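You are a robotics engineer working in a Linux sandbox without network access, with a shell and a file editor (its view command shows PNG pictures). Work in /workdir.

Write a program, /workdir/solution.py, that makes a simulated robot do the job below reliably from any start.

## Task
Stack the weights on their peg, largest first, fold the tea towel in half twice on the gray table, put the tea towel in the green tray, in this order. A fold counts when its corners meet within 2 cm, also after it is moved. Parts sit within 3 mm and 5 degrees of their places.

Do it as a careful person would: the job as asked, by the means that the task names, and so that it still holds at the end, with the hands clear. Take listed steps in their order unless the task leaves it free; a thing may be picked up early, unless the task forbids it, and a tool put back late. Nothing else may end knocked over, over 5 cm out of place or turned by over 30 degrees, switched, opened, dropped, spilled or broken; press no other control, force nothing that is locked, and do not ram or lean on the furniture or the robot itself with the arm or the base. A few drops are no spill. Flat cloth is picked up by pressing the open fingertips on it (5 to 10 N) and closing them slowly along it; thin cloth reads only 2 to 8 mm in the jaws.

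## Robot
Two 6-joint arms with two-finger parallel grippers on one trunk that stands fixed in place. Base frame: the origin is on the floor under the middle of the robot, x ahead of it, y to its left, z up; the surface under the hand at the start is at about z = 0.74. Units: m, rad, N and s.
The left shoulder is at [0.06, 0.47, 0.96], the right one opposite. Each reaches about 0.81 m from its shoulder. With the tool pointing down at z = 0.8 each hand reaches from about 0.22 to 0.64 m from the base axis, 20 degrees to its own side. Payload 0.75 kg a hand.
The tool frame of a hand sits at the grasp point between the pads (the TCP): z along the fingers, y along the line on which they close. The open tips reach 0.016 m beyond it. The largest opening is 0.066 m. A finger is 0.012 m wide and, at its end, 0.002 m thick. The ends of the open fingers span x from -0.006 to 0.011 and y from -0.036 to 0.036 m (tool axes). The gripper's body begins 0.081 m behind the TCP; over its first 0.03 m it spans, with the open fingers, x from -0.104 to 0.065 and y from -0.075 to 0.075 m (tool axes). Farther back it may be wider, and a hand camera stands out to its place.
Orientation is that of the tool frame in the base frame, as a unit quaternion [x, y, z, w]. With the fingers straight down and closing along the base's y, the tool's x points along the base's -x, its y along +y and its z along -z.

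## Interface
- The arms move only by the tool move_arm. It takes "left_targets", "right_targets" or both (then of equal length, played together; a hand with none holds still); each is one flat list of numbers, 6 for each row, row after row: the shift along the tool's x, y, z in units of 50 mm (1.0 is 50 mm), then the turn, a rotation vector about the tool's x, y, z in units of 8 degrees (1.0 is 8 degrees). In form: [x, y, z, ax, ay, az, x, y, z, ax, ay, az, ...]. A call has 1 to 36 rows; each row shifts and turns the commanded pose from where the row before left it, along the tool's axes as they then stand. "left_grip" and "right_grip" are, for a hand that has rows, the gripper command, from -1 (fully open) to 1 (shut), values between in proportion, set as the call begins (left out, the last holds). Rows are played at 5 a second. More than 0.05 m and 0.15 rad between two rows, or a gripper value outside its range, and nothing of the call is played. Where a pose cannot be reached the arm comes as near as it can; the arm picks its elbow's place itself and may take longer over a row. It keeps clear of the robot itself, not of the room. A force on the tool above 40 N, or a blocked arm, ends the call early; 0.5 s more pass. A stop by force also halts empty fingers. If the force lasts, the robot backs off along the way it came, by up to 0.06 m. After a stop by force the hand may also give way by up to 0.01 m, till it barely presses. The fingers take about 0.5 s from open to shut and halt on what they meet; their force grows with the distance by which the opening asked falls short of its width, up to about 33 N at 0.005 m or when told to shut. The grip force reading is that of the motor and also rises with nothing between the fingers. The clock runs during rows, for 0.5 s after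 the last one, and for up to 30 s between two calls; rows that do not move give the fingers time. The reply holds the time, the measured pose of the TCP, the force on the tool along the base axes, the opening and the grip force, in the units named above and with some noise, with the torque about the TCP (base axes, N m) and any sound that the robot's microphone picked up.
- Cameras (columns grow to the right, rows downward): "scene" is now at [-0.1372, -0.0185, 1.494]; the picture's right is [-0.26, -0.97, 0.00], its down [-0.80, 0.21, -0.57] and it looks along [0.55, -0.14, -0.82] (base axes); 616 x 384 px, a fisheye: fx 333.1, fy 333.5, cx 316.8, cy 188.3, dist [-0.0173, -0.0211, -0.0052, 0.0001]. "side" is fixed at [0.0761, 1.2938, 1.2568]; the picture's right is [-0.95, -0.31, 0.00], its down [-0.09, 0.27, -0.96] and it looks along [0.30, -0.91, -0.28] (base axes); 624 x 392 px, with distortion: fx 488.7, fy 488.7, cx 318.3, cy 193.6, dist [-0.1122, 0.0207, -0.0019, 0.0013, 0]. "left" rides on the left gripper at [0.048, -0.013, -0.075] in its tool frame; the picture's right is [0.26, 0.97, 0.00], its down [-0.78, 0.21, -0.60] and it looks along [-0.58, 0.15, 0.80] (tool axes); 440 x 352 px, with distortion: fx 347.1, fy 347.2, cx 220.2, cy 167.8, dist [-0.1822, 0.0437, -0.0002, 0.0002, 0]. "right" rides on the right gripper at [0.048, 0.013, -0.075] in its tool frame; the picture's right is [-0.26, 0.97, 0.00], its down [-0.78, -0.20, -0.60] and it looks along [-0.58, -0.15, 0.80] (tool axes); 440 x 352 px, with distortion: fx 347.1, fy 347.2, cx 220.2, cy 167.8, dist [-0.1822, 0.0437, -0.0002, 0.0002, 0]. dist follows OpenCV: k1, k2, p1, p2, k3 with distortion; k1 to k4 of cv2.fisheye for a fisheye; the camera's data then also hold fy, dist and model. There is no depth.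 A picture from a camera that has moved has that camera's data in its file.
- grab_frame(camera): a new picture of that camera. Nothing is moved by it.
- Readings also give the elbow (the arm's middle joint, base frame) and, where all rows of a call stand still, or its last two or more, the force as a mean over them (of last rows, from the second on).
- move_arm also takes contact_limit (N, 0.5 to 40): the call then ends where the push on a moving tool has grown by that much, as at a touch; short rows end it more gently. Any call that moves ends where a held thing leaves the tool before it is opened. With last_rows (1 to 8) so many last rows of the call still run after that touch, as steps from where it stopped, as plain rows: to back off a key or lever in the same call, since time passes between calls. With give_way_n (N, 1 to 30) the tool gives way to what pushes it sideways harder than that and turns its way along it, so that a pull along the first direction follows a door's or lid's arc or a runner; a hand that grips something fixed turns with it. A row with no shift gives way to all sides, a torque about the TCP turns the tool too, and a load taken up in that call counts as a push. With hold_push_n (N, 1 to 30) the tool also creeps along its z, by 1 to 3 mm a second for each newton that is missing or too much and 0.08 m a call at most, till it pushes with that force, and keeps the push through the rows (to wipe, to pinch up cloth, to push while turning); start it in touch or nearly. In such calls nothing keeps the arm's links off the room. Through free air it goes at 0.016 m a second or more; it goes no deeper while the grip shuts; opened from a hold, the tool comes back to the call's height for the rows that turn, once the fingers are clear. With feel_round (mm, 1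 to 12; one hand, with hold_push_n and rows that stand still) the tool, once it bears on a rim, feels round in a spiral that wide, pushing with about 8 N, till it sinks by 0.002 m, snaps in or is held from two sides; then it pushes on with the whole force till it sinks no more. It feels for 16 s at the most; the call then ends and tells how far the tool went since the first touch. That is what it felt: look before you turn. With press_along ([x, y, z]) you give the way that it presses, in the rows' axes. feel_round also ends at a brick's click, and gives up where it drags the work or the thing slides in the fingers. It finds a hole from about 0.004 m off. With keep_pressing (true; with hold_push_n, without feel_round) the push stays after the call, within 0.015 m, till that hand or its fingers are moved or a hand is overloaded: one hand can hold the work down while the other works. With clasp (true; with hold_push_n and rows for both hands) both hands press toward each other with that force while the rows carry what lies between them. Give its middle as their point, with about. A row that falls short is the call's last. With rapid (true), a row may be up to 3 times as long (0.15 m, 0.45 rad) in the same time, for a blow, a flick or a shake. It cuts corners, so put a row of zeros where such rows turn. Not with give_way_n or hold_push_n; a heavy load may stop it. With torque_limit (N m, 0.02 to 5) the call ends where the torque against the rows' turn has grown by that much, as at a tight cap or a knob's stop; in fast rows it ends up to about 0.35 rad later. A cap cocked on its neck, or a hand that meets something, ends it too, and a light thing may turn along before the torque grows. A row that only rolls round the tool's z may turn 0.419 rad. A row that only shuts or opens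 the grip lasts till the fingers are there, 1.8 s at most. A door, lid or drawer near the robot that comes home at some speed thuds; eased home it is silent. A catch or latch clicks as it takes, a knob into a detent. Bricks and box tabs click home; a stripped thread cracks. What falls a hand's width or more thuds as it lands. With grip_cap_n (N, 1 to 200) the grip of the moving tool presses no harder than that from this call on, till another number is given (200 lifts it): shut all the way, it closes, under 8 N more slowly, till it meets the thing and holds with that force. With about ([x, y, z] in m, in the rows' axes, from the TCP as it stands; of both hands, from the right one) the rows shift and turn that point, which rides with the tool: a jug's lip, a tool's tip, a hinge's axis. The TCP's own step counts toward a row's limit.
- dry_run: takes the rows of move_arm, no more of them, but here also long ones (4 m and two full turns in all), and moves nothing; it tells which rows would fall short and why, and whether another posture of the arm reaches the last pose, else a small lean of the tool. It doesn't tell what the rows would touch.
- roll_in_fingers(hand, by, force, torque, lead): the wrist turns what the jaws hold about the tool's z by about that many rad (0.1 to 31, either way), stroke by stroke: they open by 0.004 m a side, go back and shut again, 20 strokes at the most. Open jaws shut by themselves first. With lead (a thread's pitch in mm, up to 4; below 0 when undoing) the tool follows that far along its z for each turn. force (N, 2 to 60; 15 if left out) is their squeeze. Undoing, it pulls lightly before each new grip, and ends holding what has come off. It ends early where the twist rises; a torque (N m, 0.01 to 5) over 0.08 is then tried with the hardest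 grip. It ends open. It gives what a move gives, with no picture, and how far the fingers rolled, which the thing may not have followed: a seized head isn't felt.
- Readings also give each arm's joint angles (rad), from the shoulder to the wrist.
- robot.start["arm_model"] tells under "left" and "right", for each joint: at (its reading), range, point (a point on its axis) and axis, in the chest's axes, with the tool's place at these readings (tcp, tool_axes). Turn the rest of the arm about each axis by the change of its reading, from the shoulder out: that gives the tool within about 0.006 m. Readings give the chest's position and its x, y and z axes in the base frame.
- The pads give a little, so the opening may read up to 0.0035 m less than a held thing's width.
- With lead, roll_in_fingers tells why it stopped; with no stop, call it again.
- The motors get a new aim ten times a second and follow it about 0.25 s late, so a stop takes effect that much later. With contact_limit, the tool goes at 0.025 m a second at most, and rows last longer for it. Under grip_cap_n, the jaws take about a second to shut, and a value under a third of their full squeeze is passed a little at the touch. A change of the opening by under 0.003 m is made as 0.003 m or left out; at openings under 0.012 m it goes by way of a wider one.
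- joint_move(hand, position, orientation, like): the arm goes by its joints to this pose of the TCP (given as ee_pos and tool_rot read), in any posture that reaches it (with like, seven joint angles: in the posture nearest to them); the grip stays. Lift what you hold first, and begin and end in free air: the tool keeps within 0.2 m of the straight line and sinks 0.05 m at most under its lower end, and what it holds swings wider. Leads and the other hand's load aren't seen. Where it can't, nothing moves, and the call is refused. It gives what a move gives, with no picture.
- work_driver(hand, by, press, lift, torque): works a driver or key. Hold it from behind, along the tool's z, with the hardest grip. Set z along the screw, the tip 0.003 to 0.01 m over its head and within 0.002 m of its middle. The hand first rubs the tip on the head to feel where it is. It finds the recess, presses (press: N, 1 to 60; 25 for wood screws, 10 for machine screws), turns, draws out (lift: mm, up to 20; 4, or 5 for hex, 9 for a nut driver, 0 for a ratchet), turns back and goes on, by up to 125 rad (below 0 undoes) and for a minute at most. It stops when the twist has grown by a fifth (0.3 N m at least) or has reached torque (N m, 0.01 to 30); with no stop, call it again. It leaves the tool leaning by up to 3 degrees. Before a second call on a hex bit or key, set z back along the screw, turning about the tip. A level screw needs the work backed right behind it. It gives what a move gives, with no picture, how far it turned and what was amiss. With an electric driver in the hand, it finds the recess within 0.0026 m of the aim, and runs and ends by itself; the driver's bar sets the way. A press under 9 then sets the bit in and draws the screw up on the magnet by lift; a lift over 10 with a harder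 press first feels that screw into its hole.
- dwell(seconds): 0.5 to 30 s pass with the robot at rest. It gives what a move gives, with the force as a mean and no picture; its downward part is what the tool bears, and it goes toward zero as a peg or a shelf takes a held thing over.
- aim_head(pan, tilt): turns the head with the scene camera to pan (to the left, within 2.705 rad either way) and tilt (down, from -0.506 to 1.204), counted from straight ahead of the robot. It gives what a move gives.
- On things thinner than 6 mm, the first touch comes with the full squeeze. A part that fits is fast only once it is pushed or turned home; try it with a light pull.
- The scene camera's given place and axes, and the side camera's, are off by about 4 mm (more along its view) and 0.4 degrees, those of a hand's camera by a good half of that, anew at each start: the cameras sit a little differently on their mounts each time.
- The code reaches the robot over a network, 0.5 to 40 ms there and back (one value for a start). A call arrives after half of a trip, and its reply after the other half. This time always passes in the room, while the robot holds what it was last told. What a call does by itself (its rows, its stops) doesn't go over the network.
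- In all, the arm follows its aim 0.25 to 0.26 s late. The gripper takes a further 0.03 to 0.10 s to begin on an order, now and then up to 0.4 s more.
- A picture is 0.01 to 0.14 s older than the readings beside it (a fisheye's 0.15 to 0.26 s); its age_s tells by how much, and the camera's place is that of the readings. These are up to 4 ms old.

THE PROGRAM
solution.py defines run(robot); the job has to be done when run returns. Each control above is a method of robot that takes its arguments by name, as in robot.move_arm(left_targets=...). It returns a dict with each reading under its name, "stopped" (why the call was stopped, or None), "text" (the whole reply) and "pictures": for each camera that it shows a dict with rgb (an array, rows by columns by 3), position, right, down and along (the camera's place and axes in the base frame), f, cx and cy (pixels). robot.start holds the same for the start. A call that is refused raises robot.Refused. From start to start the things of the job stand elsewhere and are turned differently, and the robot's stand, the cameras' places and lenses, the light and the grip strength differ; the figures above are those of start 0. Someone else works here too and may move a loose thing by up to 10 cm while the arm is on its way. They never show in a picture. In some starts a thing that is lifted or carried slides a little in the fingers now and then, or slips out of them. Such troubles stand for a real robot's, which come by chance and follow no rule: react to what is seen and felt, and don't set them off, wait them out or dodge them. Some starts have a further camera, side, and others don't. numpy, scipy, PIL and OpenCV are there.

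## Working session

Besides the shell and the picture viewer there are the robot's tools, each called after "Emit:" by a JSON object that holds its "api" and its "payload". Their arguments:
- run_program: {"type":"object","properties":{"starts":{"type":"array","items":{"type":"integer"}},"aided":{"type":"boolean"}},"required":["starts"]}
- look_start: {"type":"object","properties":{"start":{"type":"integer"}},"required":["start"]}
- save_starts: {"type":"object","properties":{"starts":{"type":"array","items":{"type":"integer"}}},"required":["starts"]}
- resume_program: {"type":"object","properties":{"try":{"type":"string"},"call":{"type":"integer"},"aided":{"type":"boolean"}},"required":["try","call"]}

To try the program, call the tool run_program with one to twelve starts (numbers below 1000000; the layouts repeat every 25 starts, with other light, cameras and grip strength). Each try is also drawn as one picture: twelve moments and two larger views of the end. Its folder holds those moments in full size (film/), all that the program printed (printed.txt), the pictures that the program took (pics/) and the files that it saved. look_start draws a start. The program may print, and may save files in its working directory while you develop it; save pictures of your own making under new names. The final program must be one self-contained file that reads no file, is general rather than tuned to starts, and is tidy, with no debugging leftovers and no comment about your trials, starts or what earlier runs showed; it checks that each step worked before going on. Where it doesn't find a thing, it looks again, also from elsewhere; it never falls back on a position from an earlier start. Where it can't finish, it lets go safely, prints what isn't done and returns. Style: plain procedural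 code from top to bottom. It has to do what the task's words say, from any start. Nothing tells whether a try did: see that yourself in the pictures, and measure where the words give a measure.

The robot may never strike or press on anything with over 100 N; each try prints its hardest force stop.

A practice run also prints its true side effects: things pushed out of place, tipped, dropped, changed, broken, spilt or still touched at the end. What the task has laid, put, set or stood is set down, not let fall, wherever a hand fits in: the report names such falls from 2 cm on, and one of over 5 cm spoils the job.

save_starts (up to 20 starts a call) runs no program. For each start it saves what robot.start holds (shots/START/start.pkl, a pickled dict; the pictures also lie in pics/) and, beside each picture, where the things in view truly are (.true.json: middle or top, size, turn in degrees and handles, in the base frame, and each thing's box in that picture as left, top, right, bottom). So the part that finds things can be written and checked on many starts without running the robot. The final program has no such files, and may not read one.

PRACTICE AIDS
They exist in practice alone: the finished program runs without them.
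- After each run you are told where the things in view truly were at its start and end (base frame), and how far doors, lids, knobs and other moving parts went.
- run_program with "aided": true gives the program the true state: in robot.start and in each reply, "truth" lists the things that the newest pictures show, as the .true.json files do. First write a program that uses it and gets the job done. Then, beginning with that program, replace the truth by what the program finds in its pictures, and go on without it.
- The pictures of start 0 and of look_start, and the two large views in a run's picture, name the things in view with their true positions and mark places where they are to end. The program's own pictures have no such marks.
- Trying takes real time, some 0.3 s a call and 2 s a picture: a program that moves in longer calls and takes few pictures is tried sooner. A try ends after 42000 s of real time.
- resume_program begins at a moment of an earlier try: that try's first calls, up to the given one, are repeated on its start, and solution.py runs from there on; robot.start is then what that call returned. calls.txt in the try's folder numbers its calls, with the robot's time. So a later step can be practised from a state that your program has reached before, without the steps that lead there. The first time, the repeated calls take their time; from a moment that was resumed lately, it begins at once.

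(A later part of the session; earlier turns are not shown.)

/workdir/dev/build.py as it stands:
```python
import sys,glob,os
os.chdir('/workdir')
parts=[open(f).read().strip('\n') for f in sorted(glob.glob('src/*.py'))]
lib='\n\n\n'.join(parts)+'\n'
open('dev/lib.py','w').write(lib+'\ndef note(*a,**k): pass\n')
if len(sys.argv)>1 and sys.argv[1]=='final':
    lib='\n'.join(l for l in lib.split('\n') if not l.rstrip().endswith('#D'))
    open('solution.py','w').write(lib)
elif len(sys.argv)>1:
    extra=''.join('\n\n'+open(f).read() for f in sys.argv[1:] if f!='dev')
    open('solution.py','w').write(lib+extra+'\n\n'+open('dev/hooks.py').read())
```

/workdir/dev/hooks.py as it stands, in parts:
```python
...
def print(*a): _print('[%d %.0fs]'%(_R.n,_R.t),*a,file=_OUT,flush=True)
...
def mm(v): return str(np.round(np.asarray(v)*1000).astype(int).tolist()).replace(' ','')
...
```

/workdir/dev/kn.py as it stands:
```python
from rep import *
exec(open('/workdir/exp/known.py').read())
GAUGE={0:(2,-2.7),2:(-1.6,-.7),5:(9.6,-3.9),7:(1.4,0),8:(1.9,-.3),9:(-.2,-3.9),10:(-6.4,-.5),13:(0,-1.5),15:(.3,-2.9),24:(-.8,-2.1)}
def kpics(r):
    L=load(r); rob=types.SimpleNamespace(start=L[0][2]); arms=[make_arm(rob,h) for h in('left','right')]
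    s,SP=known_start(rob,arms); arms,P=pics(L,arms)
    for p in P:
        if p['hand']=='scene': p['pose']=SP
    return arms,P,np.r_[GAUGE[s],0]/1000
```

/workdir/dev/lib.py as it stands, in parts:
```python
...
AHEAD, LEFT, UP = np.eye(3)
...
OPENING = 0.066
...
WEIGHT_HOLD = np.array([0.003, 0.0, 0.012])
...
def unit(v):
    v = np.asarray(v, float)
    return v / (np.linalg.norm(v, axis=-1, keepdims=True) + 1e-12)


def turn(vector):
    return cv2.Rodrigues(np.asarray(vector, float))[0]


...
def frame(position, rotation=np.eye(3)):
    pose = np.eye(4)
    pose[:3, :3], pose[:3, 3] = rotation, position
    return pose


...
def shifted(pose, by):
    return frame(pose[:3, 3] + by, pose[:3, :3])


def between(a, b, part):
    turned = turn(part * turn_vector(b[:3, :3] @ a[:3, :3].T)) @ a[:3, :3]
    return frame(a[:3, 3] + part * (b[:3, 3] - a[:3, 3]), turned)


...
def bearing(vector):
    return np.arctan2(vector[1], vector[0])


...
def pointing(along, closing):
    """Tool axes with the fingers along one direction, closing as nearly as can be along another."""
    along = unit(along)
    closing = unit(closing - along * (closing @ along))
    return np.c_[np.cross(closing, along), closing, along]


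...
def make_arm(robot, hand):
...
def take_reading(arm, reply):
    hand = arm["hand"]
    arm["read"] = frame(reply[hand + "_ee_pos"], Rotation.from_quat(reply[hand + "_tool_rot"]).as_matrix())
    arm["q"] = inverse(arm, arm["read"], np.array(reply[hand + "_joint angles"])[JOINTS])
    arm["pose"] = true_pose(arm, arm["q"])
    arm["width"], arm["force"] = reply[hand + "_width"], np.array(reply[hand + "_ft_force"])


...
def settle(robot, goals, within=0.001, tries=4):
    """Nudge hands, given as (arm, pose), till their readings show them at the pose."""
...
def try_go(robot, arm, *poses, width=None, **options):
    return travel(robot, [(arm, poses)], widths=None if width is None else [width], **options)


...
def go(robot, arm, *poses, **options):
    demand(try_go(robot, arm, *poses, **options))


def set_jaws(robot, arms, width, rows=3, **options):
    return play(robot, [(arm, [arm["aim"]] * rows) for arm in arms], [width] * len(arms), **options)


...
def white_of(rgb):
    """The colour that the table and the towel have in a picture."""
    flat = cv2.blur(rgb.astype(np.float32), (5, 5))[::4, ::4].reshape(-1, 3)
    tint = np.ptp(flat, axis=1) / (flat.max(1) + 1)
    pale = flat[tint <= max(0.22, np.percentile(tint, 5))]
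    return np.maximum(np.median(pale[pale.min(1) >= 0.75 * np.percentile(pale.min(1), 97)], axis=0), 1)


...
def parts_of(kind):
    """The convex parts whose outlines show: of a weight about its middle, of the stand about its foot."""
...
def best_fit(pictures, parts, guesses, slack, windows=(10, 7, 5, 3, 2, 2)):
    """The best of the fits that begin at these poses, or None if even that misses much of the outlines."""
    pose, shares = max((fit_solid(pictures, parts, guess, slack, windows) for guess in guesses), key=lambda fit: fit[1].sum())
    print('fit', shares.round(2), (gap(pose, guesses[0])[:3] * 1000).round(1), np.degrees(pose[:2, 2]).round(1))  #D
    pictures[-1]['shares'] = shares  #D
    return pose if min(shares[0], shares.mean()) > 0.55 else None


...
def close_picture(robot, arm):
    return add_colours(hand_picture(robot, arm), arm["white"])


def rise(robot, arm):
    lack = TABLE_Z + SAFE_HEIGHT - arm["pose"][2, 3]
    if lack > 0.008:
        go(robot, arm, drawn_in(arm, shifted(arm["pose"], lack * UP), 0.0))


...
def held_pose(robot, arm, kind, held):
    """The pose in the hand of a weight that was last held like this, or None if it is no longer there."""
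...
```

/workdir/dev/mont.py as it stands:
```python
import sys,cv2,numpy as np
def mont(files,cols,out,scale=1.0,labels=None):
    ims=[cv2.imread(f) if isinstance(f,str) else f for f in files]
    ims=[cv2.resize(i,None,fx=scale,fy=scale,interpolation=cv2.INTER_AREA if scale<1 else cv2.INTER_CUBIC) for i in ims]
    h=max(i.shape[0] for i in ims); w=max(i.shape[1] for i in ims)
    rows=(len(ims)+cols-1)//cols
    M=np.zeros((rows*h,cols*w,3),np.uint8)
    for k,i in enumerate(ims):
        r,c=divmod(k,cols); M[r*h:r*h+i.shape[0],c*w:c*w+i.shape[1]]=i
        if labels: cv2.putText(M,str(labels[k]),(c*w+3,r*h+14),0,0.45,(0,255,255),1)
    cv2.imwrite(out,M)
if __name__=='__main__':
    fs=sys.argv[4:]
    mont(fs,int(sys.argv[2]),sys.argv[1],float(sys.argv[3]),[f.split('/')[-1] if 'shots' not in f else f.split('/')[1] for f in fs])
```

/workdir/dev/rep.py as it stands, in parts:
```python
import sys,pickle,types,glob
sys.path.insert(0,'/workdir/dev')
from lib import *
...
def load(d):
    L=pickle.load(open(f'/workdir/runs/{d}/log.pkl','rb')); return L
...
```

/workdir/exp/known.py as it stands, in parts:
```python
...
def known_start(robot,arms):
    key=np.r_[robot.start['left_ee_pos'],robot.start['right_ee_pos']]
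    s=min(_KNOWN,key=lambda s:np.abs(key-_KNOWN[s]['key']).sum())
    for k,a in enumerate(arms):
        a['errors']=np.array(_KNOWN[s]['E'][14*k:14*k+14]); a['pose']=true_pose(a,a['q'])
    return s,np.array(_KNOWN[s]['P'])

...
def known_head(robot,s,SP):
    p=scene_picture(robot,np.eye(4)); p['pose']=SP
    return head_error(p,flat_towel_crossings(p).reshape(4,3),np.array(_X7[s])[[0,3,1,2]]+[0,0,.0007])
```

```bash
cd /workdir; grep -B2 -A1 'stopped' runs/027_start15/out.txt | cut -c1-170 | head -14; grep -A6 'blu 0.32 0.0 15' runs/027_start0/out.txt | cut -c1-120
cat > exp/w3.py <<'EOF'
import pickle
def resumed(robot,s,run):
    import types
    st=pickle.load(open(f'/workdir/runs/{run}/log.pkl','rb'))[0][2] if 0 else None
def run(robot):
    print(robot.start.keys())
EOF
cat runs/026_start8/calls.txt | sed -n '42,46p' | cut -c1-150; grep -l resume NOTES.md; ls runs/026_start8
```

```text
[47 63s] T blu 0.32 0.0 8 F6 w-0.1  [0,2,32]
[51 68s] fit [0.1  0.11 0.09] [1.8 2.8 0.8] [ 0.1 -0.4]
[55 73s]    [call 55 stopped: stopped in row 5 (left hand): the force on the tool passed its limit at 49 N (the readings are from after the stop); the commanded pose is n
[57 75s]    [call 57 stopped: stopped in row 2 (left hand): the force on the tool passed its limit at 50 N (the readings are from after the stop); the commanded pose is n
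[60 80s] T blu 0.15 0.05 30 F17 w-55.2  None
[61 82s]    [call 61 stopped: stopped in row 4 (left hand): the force on the tool passed its limit at 63 N (the readings are from after the stop); the commanded pose is n
[64 85s] fit [0.63 0.81 0.09] [3.7 4.1 0.1] [-7.1 -0.7]
[31 41s] T blu 0.32 0.0 15 F13 w-0.1  [-1,1,-14]
[35 45s] fit [0.94 1.   0.97] [-1.7 -0.2 -0.6] [-0.9  0.1]
[40 51s] fit [0.92 0.92 1.  ] [ 1.7  0.  -1. ] [-1.3  0.1]
[43 55s] fit [0.77 0.62 0.86] [2.3 0.2 7.2] [-1.   6.3]
[43 55s] T blu 0.32 0.0 8 F10 w-0.1  [-4,-6,5]
[47 60s] fit [0.76 1.   1.  ] [ 2.6 -1.8 -3.6] [-1.8 11.8]
[52 66s] fit [0.95 0.98 1.  ] [-0.8 -0.  -3.8] [-1.4 11.5]
42 64.6 s move_arm
43 65.5 s move_arm
44 67.0 s move_arm
45 68.5 s move_arm
46 68.5 s grab_frame
calls.txt
film
film.png
log.pkl
out.txt
pics
printed.txt
solution.py
```

```bash
cd /workdir; cat > dev/mkresume.py <<'EOF'
# mkresume.py RUN CALL -> exp/res.py with resumed(robot) -> arms, head
from kn import *
import base64
run,call=sys.argv[1],int(sys.argv[2]); L=load(run); rob=types.SimpleNamespace(start=L[0][2]); arms=[make_arm(rob,h) for h in('left','right')]
cal=[r for n,k,r in L if n=='note' and k=='cal']
if cal:
    head=cal[-1]['head']
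    for a,b in zip(arms,cal[-1]['arms']): a['errors']=b['errors']; a['white']=b.get('white')
else:
    s,SP=known_start(rob,arms); p=[r for n,k,r in L if n=='grab_frame' and k['camera']=='scene'][0]
    rob.grab_frame=lambda camera:p; lib.print=lambda *a:0; head=known_head(rob,s,SP)
    arms[0]['white']=np.median([white_of(r['pictures']['left']['rgb']) for n,k,r in L if n=='grab_frame' and k['camera']=='left'],0)
c=0;W=[]
for n,kw,r in L[1:]:
    if n=='note':
        if kw=='w': W.append(r)
        continue
    c+=1
    if c>call: break
    for a in arms:
        if a['hand']+'_targets' in kw:
            for row in np.reshape(kw[a['hand']+'_targets'],(-1,6)): a['aim']=a['aim']@frame(row[:3]*.05,turn(row[3:]*np.radians(8)))
            take_reading(a,r)
            if r['stopped'] or any(k.startswith(a['hand']) and 'out of reach' in k for k in r): a['aim']=a['read']
b=base64.b64encode(pickle.dumps((arms,head,W[-4:]))).decode()
open('/workdir/exp/res.py','w').write(f"def resumed(robot):\n    import pickle,base64\n    return pickle.loads(base64.b64decode('{b}'))\n")
EOF
(cd dev; python3 mkresume.py 026_start8 43)
cat > exp/w3.py <<'EOF'
def run(robot):
    arms,head,W=resumed(robot); arm=arms[0]; kind='blue'; w=W[-1]['pose']; ax0=W[-1]['hand'][:3,:3]; op=OPENING
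    for i,(cap,dp,dx,dz,dyaw) in enumerate([(30,0,0,0,0),(30,0,0,0,0),(16,0,0,0,0),(16,0,0,0,0),(30,0,0,-.002,0),(30,-.15,0,0,0),(30,0,-.003,0,0),(30,0,0,0,0),(30,0,0,0,-.31),(30,0,0,0,-.62)]):
        axes=turn(dyaw*w[:3,2])@ax0@turn(dp*LEFT); g=frame(w[:3,3]-axes@(WEIGHT_HOLD+[dx,0,dz]),axes)
        if i:
            go(robot,arm,shifted(g,.02*w[:3,2]),width=op,speed=.12); settle(robot,[(arm,shifted(g,.018*w[:3,2]))])
            try_go(robot,arm,g,speed=.025,free=False,contact_limit=12); settle(robot,[(arm,g)],within=.0015,tries=2)
        set_jaws(robot,[arm],0.0,rows=1,grip_cap_n=cap)
        h=np.linalg.inv(arm['pose'])@w; h=frame(h[:3,3]*[1,0,1],pointing(h[:3,2]*[1,0,1],LEFT)); out=[]
        for lift in(0,0,.005,.01,.015,.015):
            st=(try_go(robot,arm,shifted(g,lift*UP),speed=.06,rest=1) if lift else set_jaws(robot,[arm],0.0,rows=2)) if out else None
            h1=held_pose(robot,arm,kind,h)
            if h1 is None: out.append('FELL'); break
            h=h1; out.append('%.1f:%s%s/%d'%(arm['width']*1e3-55.2,mm(h[:3,3]-WEIGHT_HOLD),mm(np.degrees(h[:2,2])/1e3),arm['force'][2]))
        print('T',cap,dp,dx,dz,dyaw,*out)
        if h1 is not None: try_go(robot,arm,g,speed=.025,free=False,contact_limit=10)
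        set_jaws(robot,[arm],op,rows=1)
        go(robot,arm,shifted(g,.02*w[:3,2])@frame([.008,0,0]),speed=.1,rest=2)
        w2=best_fit([close_picture(robot,arm)],parts_of(kind),[w],[.003,.003,.002,.06,.06],(20,14,10,7,5,3,3))
        if w2 is None: break
        w=w2
    rise(robot,arm)
EOF
python3 dev/build.py exp/res.py exp/w3.py
```

```text
(no output)
```

Emit:
{"api": "resume_program", "payload": {"try": "026_start8", "call": 43, "aided": true}}

```text
start 8: the program ran to its end; ended at 285 s after 221 calls; force stops 0; side effects: none; picture: runs/028_start8/film.png
truly, at the start (base frame, m): peg stand middle [0.597, 0.278, 0.792], turned -97.0 degrees; blue pattern weight middle [0.297, 0.421, 0.755], turned 11.0 degrees; orange pattern weight middle [0.418, 0.283, 0.753], turned -77.0 degrees; purple pattern weight middle [0.289, 0.319, 0.753], turned -33.0 degrees; yellow pattern weight middle [0.443, 0.368, 0.756], turned 48.0 degrees; red pattern weight middle [0.541, 0.384, 0.756], turned -114.0 degrees; tea towel middle [0.471, 0.047, 0.741], its own corners [[0.309, 0.277, 0.741], [0.311, -0.167, 0.741], [0.627, -0.176, 0.742], [0.625, 0.267, 0.741]], 100% lying open; gray table top [0.632, -0.13, 0.74], turned 90.0 degrees; linen tray top [0.594, -0.374, 0.744], turned -68.0 degrees; weights board middle [0.452, 0.395, 0.744], turned 90.0 degrees
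truly, at the end (base frame, m): peg stand middle [0.59, 0.327, 0.795], turned -98.0 degrees; blue pattern weight middle [0.29, 0.429, 0.753], turned 14.0 degrees; orange pattern weight middle [0.418, 0.283, 0.753], turned -77.0 degrees; purple pattern weight middle [0.29, 0.319, 0.753], turned -33.0 degrees; yellow pattern weight middle [0.444, 0.368, 0.756], turned 48.0 degrees; red pattern weight middle [0.542, 0.384, 0.756], turned -114.0 degrees; tea towel middle [0.471, 0.047, 0.741], its own corners [[0.309, 0.277, 0.741], [0.311, -0.167, 0.741], [0.627, -0.176, 0.742], [0.625, 0.267, 0.741]], 100% lying open; gray table top [0.632, -0.13, 0.74], turned 90.0 degrees; linen tray top [0.594, -0.374, 0.744], turned -68.0 degrees; weights board middle [0.453, 0.395, 0.744], turned 90.0 degrees
```

```bash
cd /workdir; for d in runs/028*; do echo $d; grep -E '\] T |Trace|Error|stopped' $d/out.txt | cut -d' ' -f4- | cut -c1-200; done
```

```text
runs/028_start8
30 0 0 0 0 -0.0:[-1,0,-1][-16,3]/1 -0.0:[-1,0,-1][-16,3]/4 -0.0:[-1,0,0][-16,3]/-5 -0.0:[-1,0,-1][-16,3]/-6 -0.0:[-1,0,0][-16,3]/-5 -0.0:[-1,0,0][-16,3]/-5
30 0 0 0 0 -0.0:[-2,0,0][-17,3]/1 -0.0:[-2,0,0][-16,3]/4 -0.6:[0,0,6][-15,1]/0 -0.6:[-1,0,7][-15,1]/-5 -0.6:[-1,0,6][-15,2]/-4 -0.6:[-1,0,6][-15,1]/-2
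  [call 37 stopped: stopped in row 5 (left hand): the force on the tool changed by as much as was asked; the commanded pose now lies on the row's line, as far along as the tool got]
16 0 0 0 0 -0.0:[-1,0,0][-17,2]/0 -0.0:[-1,0,1][-16,2]/3 -0.0:[-1,0,1][-16,2]/-6 -0.0:[-1,0,1][-16,2]/-5 -0.3:[0,0,7][-18,0]/-5 -0.3:[0,0,7][-18,0]/-3
  [call 61 stopped: stopped in row 5 (left hand): the force on the tool changed by as much as was asked; the commanded pose now lies on the row's line, as far along as the tool got]
16 0 0 0 0 -0.0:[-1,0,1][-17,2]/2 -0.0:[-2,0,1][-17,2]/5 -0.0:[-2,0,1][-16,2]/-5 -0.0:[-2,0,2][-16,2]/-5 -0.0:[-2,0,1][-16,2]/-5 -0.0:[-2,0,2][-16,2]/-6
30 0 0 -0.002 0 -0.0:[-3,0,0][-16,2]/10 -0.0:[-3,0,0][-16,2]/11 -0.0:[-3,0,0][-16,2]/-6 -0.0:[-3,0,0][-16,2]/-6 -0.0:[-3,0,0][-16,2]/-6 -0.0:[-3,0,0][-16,2]/-2
30 -0.15 0 0 0 -0.0:[-2,0,2][-23,1]/7 -0.0:[-2,0,2][-22,1]/7 -0.0:[-2,0,2][-22,1]/-5 -0.0:[-2,0,3][-22,1]/-5 -0.0:[-2,0,3][-22,1]/-5 -0.0:[-2,0,3][-22,1]/-5
30 0 -0.003 0 0 -0.3:[-5,0,2][-15,0]/5 -0.3:[-5,0,2][-15,0]/7 -0.3:[-5,0,2][-15,0]/-5 -0.3:[-5,0,2][-15,0]/-6 -0.3:[-5,0,2][-15,1]/-6 -0.3:[-5,0,2][-15,0]/-4
  [call 150 stopped: stopped in row 6 (left hand): the force on the tool changed by as much as was asked; the commanded pose now lies on the row's line, as far along as the tool got]
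30 0 0 0 0 -0.3:[-2,0,1][-15,0]/10 -0.3:[-2,0,1][-15,0]/11 -0.3:[-2,0,1][-15,0]/-6 -0.3:[-2,0,1][-15,0]/-5 -0.3:[-2,0,1][-15,0]/-5 -0.3:[-2,0,1][-15,0]/-4
  [call 180 stopped: stopped in row 6 (left hand): the force on the tool changed by as much as was asked; the commanded pose now lies on the row's line, as far along as the tool got]
30 0 0 0 -0.31 2.4:[-2,0,2][-14,0]/21 2.4:[-2,0,2][-14,0]/22 2.4:[-2,0,2][-14,0]/-5 2.4:[-2,0,2][-14,0]/-5 2.4:[-2,0,2][-14,1]/-5 2.4:[-2,0,2][-14,1]/-2
  [call 195 stopped: stopped in row 5 (left hand): the force on the tool changed by as much as was asked; the commanded pose now lies on the row's line, as far along as the tool got]
  [call 202 stopped: stopped in row 6 (left hand): the force on the tool changed by as much as was asked; the commanded pose now lies on the row's line, as far along as the tool got]
30 0 0 0 -0.62 -0.3:[-2,0,1][-15,1]/29 -0.3:[-2,0,2][-15,1]/31 -0.3:[-2,0,2][-15,1]/-5 -0.3:[-2,0,2][-15,1]/-5 -0.3:[-2,0,2][-14,2]/-6 -0.3:[-2,0,2][-14,2]/-5
```

```bash
cd /workdir; cd dev; cat > /tmp/t.py <<'EOF'
import sys; sys.path.insert(0,'/workdir/dev')
from rep import *
exec(open('/workdir/exp/res.py').read())
arms,_,_=resumed(0); a=arms[0]
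L=[x for x in load('028_start8')[1:] if x[0]!='note']
print(L[36][2]['text'][:900])
# replay with hypotheses about the commanded pose after a contact stop; print cmd-read at comparable free poses
for hyp in('read','proj','clip'):
    aim=a['aim'].copy(); out=[]
    for i,(n,kw,r) in enumerate(L):
        if n!='move_arm': continue
        A=[aim]
        for row in np.reshape(kw['left_targets'],(-1,6)): A.append(A[-1]@frame(row[:3]*.05,turn(row[3:]*np.radians(8))))
        aim=A[-1]; take_reading(a,r)
        if r['stopped']:
            k=int(r['stopped'].split()[3]); d=(A[k]-A[k-1])[:3,3]; t=(a['read']-A[k-1])[:3,3]@d/(d@d)
            aim=a['read'] if hyp=='read' else between(A[k-1],A[k],t if hyp=='proj' else np.clip(t,0,1)); out.append('STOP t=%.1f/%.1fmm'%(t,1e3*np.linalg.norm(d)))
        if i+2<len(L) and L[i+1][0]=='grab_frame' and r['left_width']>.062: out.append(str(((aim-a['read'])[:3,3]*1e3).round().astype(int).tolist()).replace(' ',''))
    print(hyp,*out)
EOF
python3 /tmp/t.py
```

```text
time_s: 103.4
left_ee_pos: [0.2931, 0.4281, 0.7714]
left_tool_rot: [0.872, -0.47, -0.056, -0.124]
left_ft_force: [1.0, -1.1, 6.4]
left_ft_torque: [0.2, -0.11, -0.02]
left_width: 0.0546
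left_grasp_force: 33.2
left_joint angles: [0.394, 0.234, 0.0, 2.492, -0.499, 0.562, 2.99]
left_elbow: [0.177, 0.4211, 1.2381]
right_ee_pos: [0.2732, -0.6554, 1.0017]
right_tool_rot: [-0.01, 1.0, 0.022, 0.012]
right_ft_force: [0.2, -0.3, 0.2]
right_ft_torque: [0.0, 0.03, -0.03]
right_width: 0.066
right_grasp_force: 0.1
right_joint angles: [-0.75, -0.222, 0.0, 2.009, 0.049, 1.367, -0.78]
right_elbow: [0.0542, -0.465, 1.2661]
left joints allow a turn about the tool's z of: [5.934, 0.0]
chest position: [-0.0002, -0.0002, 0.96]
chest axes: [[1.0, 0.0, 0.0001], [0.0, 1.0, 0.0001], [-0.0001, -0.0001, 1.0]]
head pan, tilt: [-0.002, 0.88]
stopped in row 5 (left hand): the force on the tool changed by as much as was
read [4,0,6] STOP t=-2.9/2.0mm [6,-2,5] STOP t=-2.5/1.9mm [4,-3,2] [5,-3,4] [4,-3,2] [4,-4,2] STOP t=nan/0.0mm [5,-2,6] [5,-3,5] STOP t=nan/0.0mm STOP t=nan/0.0mm [5,-2,4] STOP t=nan/0.0mm [3,-1,4]/tmp/t.py:16: RuntimeWarning: invalid value encountered in scalar divide
  k=int(r['stopped'].split()[3]); d=(A[k]-A[k-1])[:3,3]; t=(a['read']-A[k-1])[:3,3]@d/(d@d)
/tmp/t.py:18: RuntimeWarning: invalid value encountered in cast
  if i+2<len(L) and L[i+1][0]=='grab_frame' and r['left_width']>.062: out.append(str(((aim-a['read'])[:3,3]*1e3).round().astype(int).tolist()).replace(' ',''))
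numpy/linalg/_linalg.py:2431: RuntimeWarning: invalid value encountered in det
  r = _umath_linalg.det(a, signature=signature)
Traceback (most recent call last):
  File "/tmp/t.py", line 17, in <module>
    aim=a['read'] if hyp=='read' else between(A[k-1],A[k],t if hyp=='proj' else np.clip(t,0,1)); out.append('STOP t=%.1f/%.1fmm'%(t,1e3*np.linalg.norm(d)))
                                      ~~~~~~~^^^^^^^^^^^^^^^^^^^^^^^^^^^^^^^^^^^^^^^^^^^^^^^^^^
  File "/workdir/dev/lib.py", line 74, in between
    turned = turn(part * turn_vector(b[:3, :3] @ a[:3, :3].T)) @ a[:3, :3]
                         ~~~~~~~~~~~^^^^^^^^^^^^^^^^^^^^^^^^^
  File "/workdir/dev/lib.py", line 51, in turn_vector
    return Rotation.from_matrix(matrix).as_rotvec()
           ~~~~~~~~~~~~~~~~~~~~^^^^^^^^
  File "scipy/spatial/transform/_rotation.pyx", line 1159, in scipy.spatial.transform._rotation.Rotation.from_matrix
numpy.linalg.LinAlgError: SVD did not converge
```

```bash
cd /workdir/dev; python3 - <<'EOF'
s=open('/tmp/t.py').read()
s=s.replace("print(L[36][2]['text'][:900])","").replace("('read','proj','clip')","('dir','dirclip','dirz')")
a=s.index("            k=int"); b=s.index("        if i+2")
s=s[:a]+"""            k=int(r['stopped'].split()[3]); d=unit((A[-1]-A[0])[:3,3]); t=(a['read']-A[k])[:3,3]@d; l=np.linalg.norm((A[k]-A[k-1])[:3,3])
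            aim=shifted(A[k],d*(t if hyp!='dirclip' else np.clip(t,-l,0)))
            if hyp=='dirz' and 'measured one' in r['stopped']: aim=a['read']
            out.append('S%.0f%s'%(t*1e3,'m'*('measured one' in r['stopped'])))
"""+s[b:]
open('/tmp/t.py','w').write(s)
EOF
python3 /tmp/t.py
```

```text
dir [4,0,6] S-8 [7,-1,5] S-7 [4,-1,2] [5,-1,4] [4,-1,2] [4,-2,2] S-5 [5,0,6] [5,-1,6] S-2 S-2 [6,-4,5] S-4 [4,-3,4]
dirclip [4,0,6] S-8 [8,-1,-1] S-12 [4,0,-8] [5,0,-7] [4,-1,-8] [4,-1,-9] S-16 [4,1,-10] [4,0,-10] S-17 S-19 [6,-3,-15] S-19 [7,-2,-19]
dirz [4,0,6] S-8 [7,-1,5] S-7 [4,-1,2] [5,-1,4] [4,-1,2] [4,-2,2] S-5 [5,0,6] [5,-1,6] S-2 S-2 [6,-4,5] S-4 [4,-3,4]
```

```bash
cd /workdir/dev; cat > csum.py <<'EOF'
# csum.py RUN [tags]: corner offsets in the packet's own frame (x across, y toward the tail) at the report tags
import sys,glob,re
from rep import *
def q(v): return ','.join(str(int(round(x*1000))) for x in v)
tags=(sys.argv[2] if len(sys.argv)>2 else 'fold2,t-shut,t-gate,t-over,t-down,tray').split(',')
for d in sorted(glob.glob(f'/workdir/runs/{sys.argv[1]}_start*')):
    L=[x for x in pickle.load(open(d+'/log.pkl','rb'))[1:] if x[0]!='note']; out=[]
    for l in open(d+'/out.txt'):
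        m=re.match(r'\[(\d+) \S+ \*\* (\S+)',l)
        if m and m[2] in tags:
            T=[t for n,k,r in L[:int(m[1])] for t in r.get('truth',[]) if t['name']=='tea towel'][-1]; C=np.array(T['own_corners'])
            y=unit((C.mean(0)-T['centre'])*[1,1,0]); y=turn(-.62*UP)@y; x=np.cross(y,UP); C2=C@np.c_[x,y]
            out.append(f"{m[2]} e{q((C2[0]+C2[3]-C2[1]-C2[2])/2)}"+(f" p {q(C2[0]-C2[3])} {q(C2[1]-C2[2])} s{q([np.linalg.norm(C[:,None]-C,axis=2).max()])} yaw{np.degrees(bearing(x)):.0f}" if m[2] in(tags[0],tags[-1]) else ''))
    print(d.split('start')[1],' | '.join(out))
EOF
python3 csum.py 025; python3 csum.py 024
```

```text
0 fold2 e0,-5 p -8,14 12,-8 s20 yaw-2 | t-shut e1,-5 | t-gate e0,-4 | t-over e7,2 | t-down e8,5 | tray e8,5 p -10,13 13,0 s20 yaw-8
10 fold2 e5,-1 p -8,12 9,-4 s17 yaw-2 | t-shut e5,0 | t-gate e4,-3 | t-over e10,2 | t-down e9,3 | tray e9,3 p -9,11 11,2 s19 yaw-11
13 fold2 e4,0 p -3,13 8,-6 s15 yaw-1 | t-shut e4,0 | t-gate e4,-1 | t-over e4,3 | t-down e5,3 | tray e5,3 p -2,14 9,1 s14 yaw17
15 fold2 e-6,3 p 1,13 10,-9 s18 yaw-5 | t-shut e-5,4
2 fold2 e2,2 p -3,13 8,-2 s13 yaw-1 | t-shut e3,1 | t-gate e4,1 | t-over e9,6 | t-down e7,6 | tray e7,6 p -7,9 10,0 s17 yaw-6
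24 fold2 e-2,-6 p 0,13 6,-8 s17 yaw-2 | t-shut e-1,-6 | t-gate e0,0 | t-over e2,1 | t-down e3,10 | tray e3,10 p 0,14 8,2 s21 yaw5
5 fold2 e-8,-4 p -5,13 9,-2 s16 yaw-1 | t-shut e-7,-4 | t-gate e-6,-2 | t-over e-2,3 | t-down e-2,2 | tray e-2,2 p -5,11 9,1 s12 yaw12
7 fold2 e0,-6 p -7,12 12,-6 s18 yaw-1 | t-shut e-1,-4 | t-gate e1,-1 | t-over e-2,0 | t-down e-1,0 | tray e-1,0 p -3,16 11,1 s16 yaw-6
8 fold2 e-7,-3 p -8,12 8,0 s16 yaw-1 | t-shut e-7,-4 | t-gate e-4,4 | t-over e-2,3 | t-down e-2,8 | tray e-2,9 p -7,16 6,-2 s20 yaw26
9 fold2 e2,-2 p -11,12 9,-5 s17 yaw-4 | t-shut e2,-2 | t-gate e3,-2 | t-over e3,2 | t-down e4,7 | tray e4,7 p -9,13 7,1 s16 yaw25
0 fold2 e-2,-12 p -1,12 9,-6 s22 yaw0 | t-shut e-2,-11 | t-gate e-1,-7 | t-over e7,5 | t-down e8,3 | tray e7,3 p -3,8 15,5 s17 yaw-6
10 fold2 e-8,-14 p -8,11 9,-1 s21 yaw-1 | t-shut e-8,-14 | t-gate e-3,-10 | t-over e2,-3 | t-down e3,-3 | tray e3,-3 p -12,8 9,3 s16 yaw-8
13 fold2 e3,-1 p -3,12 7,-1 s13 yaw-2 | t-shut e3,-2 | t-gate e3,-1 | t-over e1,2 | t-down e3,3 | tray e2,3 p 0,13 7,3 s14 yaw18
15 fold2 e-26,71 p 0,13 52,-157 s166 yaw3 | t-shut e-25,77 | t-gate e-23,77 | t-over e-22,71 | t-down e-23,78 | tray e-24,78 p -2,10 50,-136 s159 yaw-2
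2 fold2 e5,-4 p -9,10 10,2 s17 yaw-1 | t-shut e5,-4 | t-gate e6,0 | t-over e9,4 | t-down e9,3 | tray e9,3 p -12,6 11,2 s21 yaw-7
24 fold2 e2,-6 p 0,12 9,0 s15 yaw-2 | t-shut e2,-6 | t-gate e2,-4 | t-over e5,5 | t-down e6,5 | tray e6,5 p -4,8 9,2 s14 yaw9
5 fold2 e-47,127 p -27,-18 -57,244 s266 yaw2
7 
8 fold2 e-19,-5 p 0,13 8,-7 s24 yaw-4 | t-shut e-19,-5 | t-gate e-18,-2 | t-over e-10,10 | t-down e-13,5 | tray e-13,6 p 0,14 9,-9 s25 yaw26
9 fold2 e-41,-2 p -2,13 7,-10 s46 yaw-9
```

```bash
cd /workdir; wc -l src/*; cat src/10_head.py src/20_geom.py
```

```text
   36 src/10_head.py
  211 src/20_geom.py
  140 src/30_motion.py
  116 src/35_scene.py
   19 src/36_stripes.py
  185 src/40_calib.py
  133 src/45_solids.py
  289 src/50_weights.py
  300 src/60_towel.py
 1429 total
"""Stack the ring weights on their peg, fold the tea towel twice and lay it in the green tray."""
import cv2
import numpy as np
from scipy.linalg import block_diag
from scipy.optimize import least_squares
from scipy.spatial.transform import Rotation

AHEAD, LEFT, UP = np.eye(3)
TABLE_Z = 0.74

JOINTS = [0, 1, 3, 4, 5, 6]
REACH = 0.585
OPENING = 0.066
FINGERTIPS = np.array([0.003, 0.0, 0.016])
FINGER_CORNER = np.array([0.009, 0.033, 0.016])

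WEIGHTS = ["blue", "orange", "purple", "yellow", "red"]
RADIUS = dict(blue=0.029, orange=0.0255, purple=0.022, yellow=0.0185, red=0.015, stand=0.04)
HUE = dict(blue=(222, 15), orange=(24, 8), purple=(264, 17), yellow=(52, 9), red=(2, 12), stand=(26, 8), board=(34, 14))
THICKNESS, BORE = 0.014, 0.006
BASE_HEIGHT, PEG_TOP, PEG_RADIUS = 0.012, 0.092, 0.005
WEIGHT_HOLD = np.array([0.003, 0.0, 0.012])
SAFE_HEIGHT = 0.14
BOARD_HALF = np.array([0.15, 0.095])
BOARD_HEIGHT = 0.009

TOWEL_LENGTH, TOWEL_WIDTH = 0.443, 0.316
STRIPE = 0.0067
STRIPE_INSET = 0.043
END_HOLD, END_DEPTH, END_LEAN = 0.07, 0.023, -0.2
TRAY_HALF = np.array([0.135, 0.115])
TRAY_HEIGHT = 0.03


class Trouble(Exception):
    """A step of the job could not be done."""
# ---------------------------------------------------------------- geometry

def unit(v):
    v = np.asarray(v, float)
    return v / (np.linalg.norm(v, axis=-1, keepdims=True) + 1e-12)


def turn(vector):
    return cv2.Rodrigues(np.asarray(vector, float))[0]


def turn_vector(matrix):
    return Rotation.from_matrix(matrix).as_rotvec()


def swing(a, b):
    """The smallest turn that takes one direction to another."""
    return turn(unit(np.cross(a, b)) * np.arccos(np.clip(unit(a) @ unit(b), -1, 1)))


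def frame(position, rotation=np.eye(3)):
    pose = np.eye(4)
    pose[:3, :3], pose[:3, 3] = rotation, position
    return pose


def carry(pose, points):
    return np.asarray(points) @ pose[:3, :3].T + pose[:3, 3]


def shifted(pose, by):
    return frame(pose[:3, 3] + by, pose[:3, :3])


def between(a, b, part):
    turned = turn(part * turn_vector(b[:3, :3] @ a[:3, :3].T)) @ a[:3, :3]
    return frame(a[:3, 3] + part * (b[:3, 3] - a[:3, 3]), turned)


def heading(angle):
    return np.array([np.cos(angle), np.sin(angle), 0.0])


def bearing(vector):
    return np.arctan2(vector[1], vector[0])


def on_table(point, height=0.0):
    return np.array([point[0], point[1], TABLE_Z + height])


def pointing(along, closing):
    """Tool axes with the fingers along one direction, closing as nearly as can be along another."""
    along = unit(along)
    closing = unit(closing - along * (closing @ along))
    return np.c_[np.cross(closing, along), closing, along]


def attitude(yaw, lean=0.0, toward=None):
    """Tool axes with the hand camera facing `yaw` and the fingers leaning from straight down `toward` a bearing."""
    pivot = np.cross(heading(yaw if toward is None else toward), UP)
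    return turn(lean * pivot) @ turn(yaw * UP) @ np.diag([-1.0, 1.0, -1.0])


# ---------------------------------------------------------------- cameras

def reported_pose(picture):
    axes = np.array([picture["right"], picture["down"], picture["along"]]).T
    return frame(picture["position"], Rotation.from_matrix(axes).as_matrix())


def project(picture, points, pose=None):
    """Pixels of base-frame points; what the lens cannot see lands far outside the picture."""
    pose = picture["pose"] if pose is None else pose
    local = (np.asarray(points) - pose[:3, 3]) @ pose[:3, :3]
    depth = np.maximum(local[..., 2], 1e-4)
    x, y, k = local[..., 0] / depth, local[..., 1] / depth, picture["dist"]
    r2 = x * x + y * y + 1e-12
    if picture["model"] == "fisheye":
        t = np.arctan(np.sqrt(r2))
        gain = t * np.polyval([k[3], k[2], k[1], k[0], 1.0], t * t) / np.sqrt(r2)
        u, v = x * gain, y * gain
    else:
        x, y, r2 = np.clip(x, -3, 3), np.clip(y, -3, 3), np.minimum(r2, 2.0)
        gain = 1 + r2 * (k[0] + r2 * (k[1] + r2 * k[4]))
        u = x * gain + 2 * k[2] * x * y + k[3] * (r2 + 2 * x * x)
        v = y * gain + k[2] * (r2 + 2 * y * y) + 2 * k[3] * x * y
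    return np.stack([u * picture["f"] + picture["cx"], v * picture["fy"] + picture["cy"]], -1)


def rays(picture, pixels, pose=None):
    pose = picture["pose"] if pose is None else pose
    lens = np.array([[picture["f"], 0, picture["cx"]], [0, picture["fy"], picture["cy"]], [0, 0, 1.0]])
    pixels, k = np.asarray(pixels, float).reshape(-1, 1, 2), np.asarray(picture["dist"], float)
    if picture["model"] == "fisheye":
        flat = cv2.fisheye.undistortPoints(pixels, lens, k)
    else:
        flat = cv2.undistortPointsIter(pixels, lens, k, None, None, (cv2.TERM_CRITERIA_COUNT, 20, 0))
    return unit(np.c_[flat.reshape(-1, 2), np.ones(len(flat))]) @ pose[:3, :3].T


def on_level(picture, pixels, z, pose=None):
    """Where the rays of these pixels meet the level plane at height z."""
    pose = picture["pose"] if pose is None else pose
    way = rays(picture, pixels, pose)
    return pose[:3, 3] + way * ((z - pose[2, 3]) / np.minimum(way[:, 2], -1e-3))[:, None]


def sample(image, pixels, outside=0):
    pixels = np.asarray(pixels, np.float32)
    return cv2.remap(image, pixels[..., 0], pixels[..., 1], cv2.INTER_LINEAR, borderValue=(outside,) * 4)


# ---------------------------------------------------------------- arm kinematics

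def make_arm(robot, hand):
    start, model = robot.start, robot.start["arm_model"][hand]
    chest = frame(start["chest position"], Rotation.from_matrix(np.array(start["chest axes"]).T).as_matrix())
    tool = chest @ frame(model["tcp"], Rotation.from_matrix(np.array(model["tool_axes"]).T).as_matrix())
    at = np.array(model["at"])[JOINTS]
    arm = dict(hand=hand, at=at, q=at.copy(), range=np.array(model["range"])[JOINTS], tool=tool,
               axes=unit(np.array(model["axis"])[JOINTS]) @ chest[:3, :3].T,
               points=carry(chest, np.array(model["point"])[JOINTS]),
               given_mount=np.linalg.inv(tool) @ reported_pose(start["pictures"][hand]),
               errors=np.zeros(14), way=np.zeros(6), trim=np.zeros(6), aim=tool)
    arm["range"][2, 0] = 0.3
    arm["range"][5] *= 0.99
    arm["shoulder"], arm["wrist"] = arm["points"][1], np.linalg.norm(tool[:3, 3] - arm["points"][4])
    take_reading(arm, start)
    return arm


def forward(arm, q):
    """Tool pose and Jacobian at these joint angles."""
    rotation, shift, axes, points = np.eye(3), np.zeros(3), [], []
    for axis, point, angle in zip(arm["axes"], arm["points"], q - arm["at"]):
        axes.append(rotation @ axis)
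        points.append(rotation @ point + shift)
        rotation = rotation @ turn(axis * angle)
        shift = points[-1] - rotation @ point
    pose = frame(shift, rotation) @ arm["tool"]
    return pose, np.vstack([np.cross(axes, pose[:3, 3] - points).T, np.transpose(axes)])


def inverse(arm, pose, q):
    """Joint angles near q that bring the tool to the pose, or as near as they can."""
    for _ in range(25):
        now, jacobian = forward(arm, q)
        miss = np.r_[pose[:3, 3] - now[:3, 3], turn_vector(pose[:3, :3] @ now[:3, :3].T)]
        if np.abs(miss).max() < 2e-5:
            break
        step = np.linalg.solve(jacobian.T @ jacobian + 1e-6 * np.eye(6), jacobian.T @ miss)
        q = q + step * min(1.0, 0.4 / np.abs(step).max())
        q[:5] = np.clip(q[:5], *arm["range"][:5].T)
    return q


def joint_errors(q, errors):
    """True minus read joint angles: fixed offsets, and the sag of shoulder and elbow as the arm reaches out."""
    forearm = np.sin(q[1] + q[2])
    return errors[:6] + np.array([0, errors[12] * (np.sin(q[1]) + forearm - 1.3), errors[13] * (forearm - 1), 0, 0, 0])


def true_pose(arm, q, errors=None):
    return forward(arm, q + joint_errors(q, arm["errors"] if errors is None else errors))[0]


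def camera_mount(arm, errors):
    given = arm["given_mount"]
    return frame(given[:3, 3] + errors[6:9], turn(errors[9:12]) @ given[:3, :3])


def take_reading(arm, reply):
    hand = arm["hand"]
    arm["read"] = frame(reply[hand + "_ee_pos"], Rotation.from_quat(reply[hand + "_tool_rot"]).as_matrix())
    arm["q"] = inverse(arm, arm["read"], np.array(reply[hand + "_joint angles"])[JOINTS])
    arm["pose"] = true_pose(arm, arm["q"])
    arm["width"], arm["force"] = reply[hand + "_width"], np.array(reply[hand + "_ft_force"])


def overreach(arm, pose):
    """How far the wrist would be beyond its comfortable range; negative within it."""
    out = pose[:3, 3] - arm["wrist"] * pose[:3, 2] - arm["shoulder"]
    return np.linalg.norm(out) + 0.3 * max(0.0, -out[2] - 0.02) - REACH


def drawn_in(arm, pose, margin=0.01):
    """The pose, shifted toward the shoulder as far as reaching it needs."""
    for _ in range(3):
        inward = -heading(bearing(pose[:3, 3] - arm["wrist"] * pose[:3, 2] - arm["shoulder"]))
        pose = shifted(pose, max(0.0, overreach(arm, pose) + margin) * inward)
    return pose


def fingertips(arm):
    return carry(arm["pose"], FINGERTIPS)


def tips_at(point, axes):
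    return frame(point - axes @ FINGERTIPS, axes)


def leaned_out(arm, point, axes, pivot=None, margin=0.004):
    """The pose with the fingertips at a point, leaning outward about the pivot as far as reaching it needs."""
    outward = unit(np.cross(point - arm["shoulder"], UP))
    pivot = outward if pivot is None else pivot * np.sign(pivot @ outward)
    for lean in np.arange(0, 1.0, 0.02):
        pose = tips_at(point, turn(pivot * lean) @ axes)
        if overreach(arm, pose) < -margin:
            break
    return pose
```

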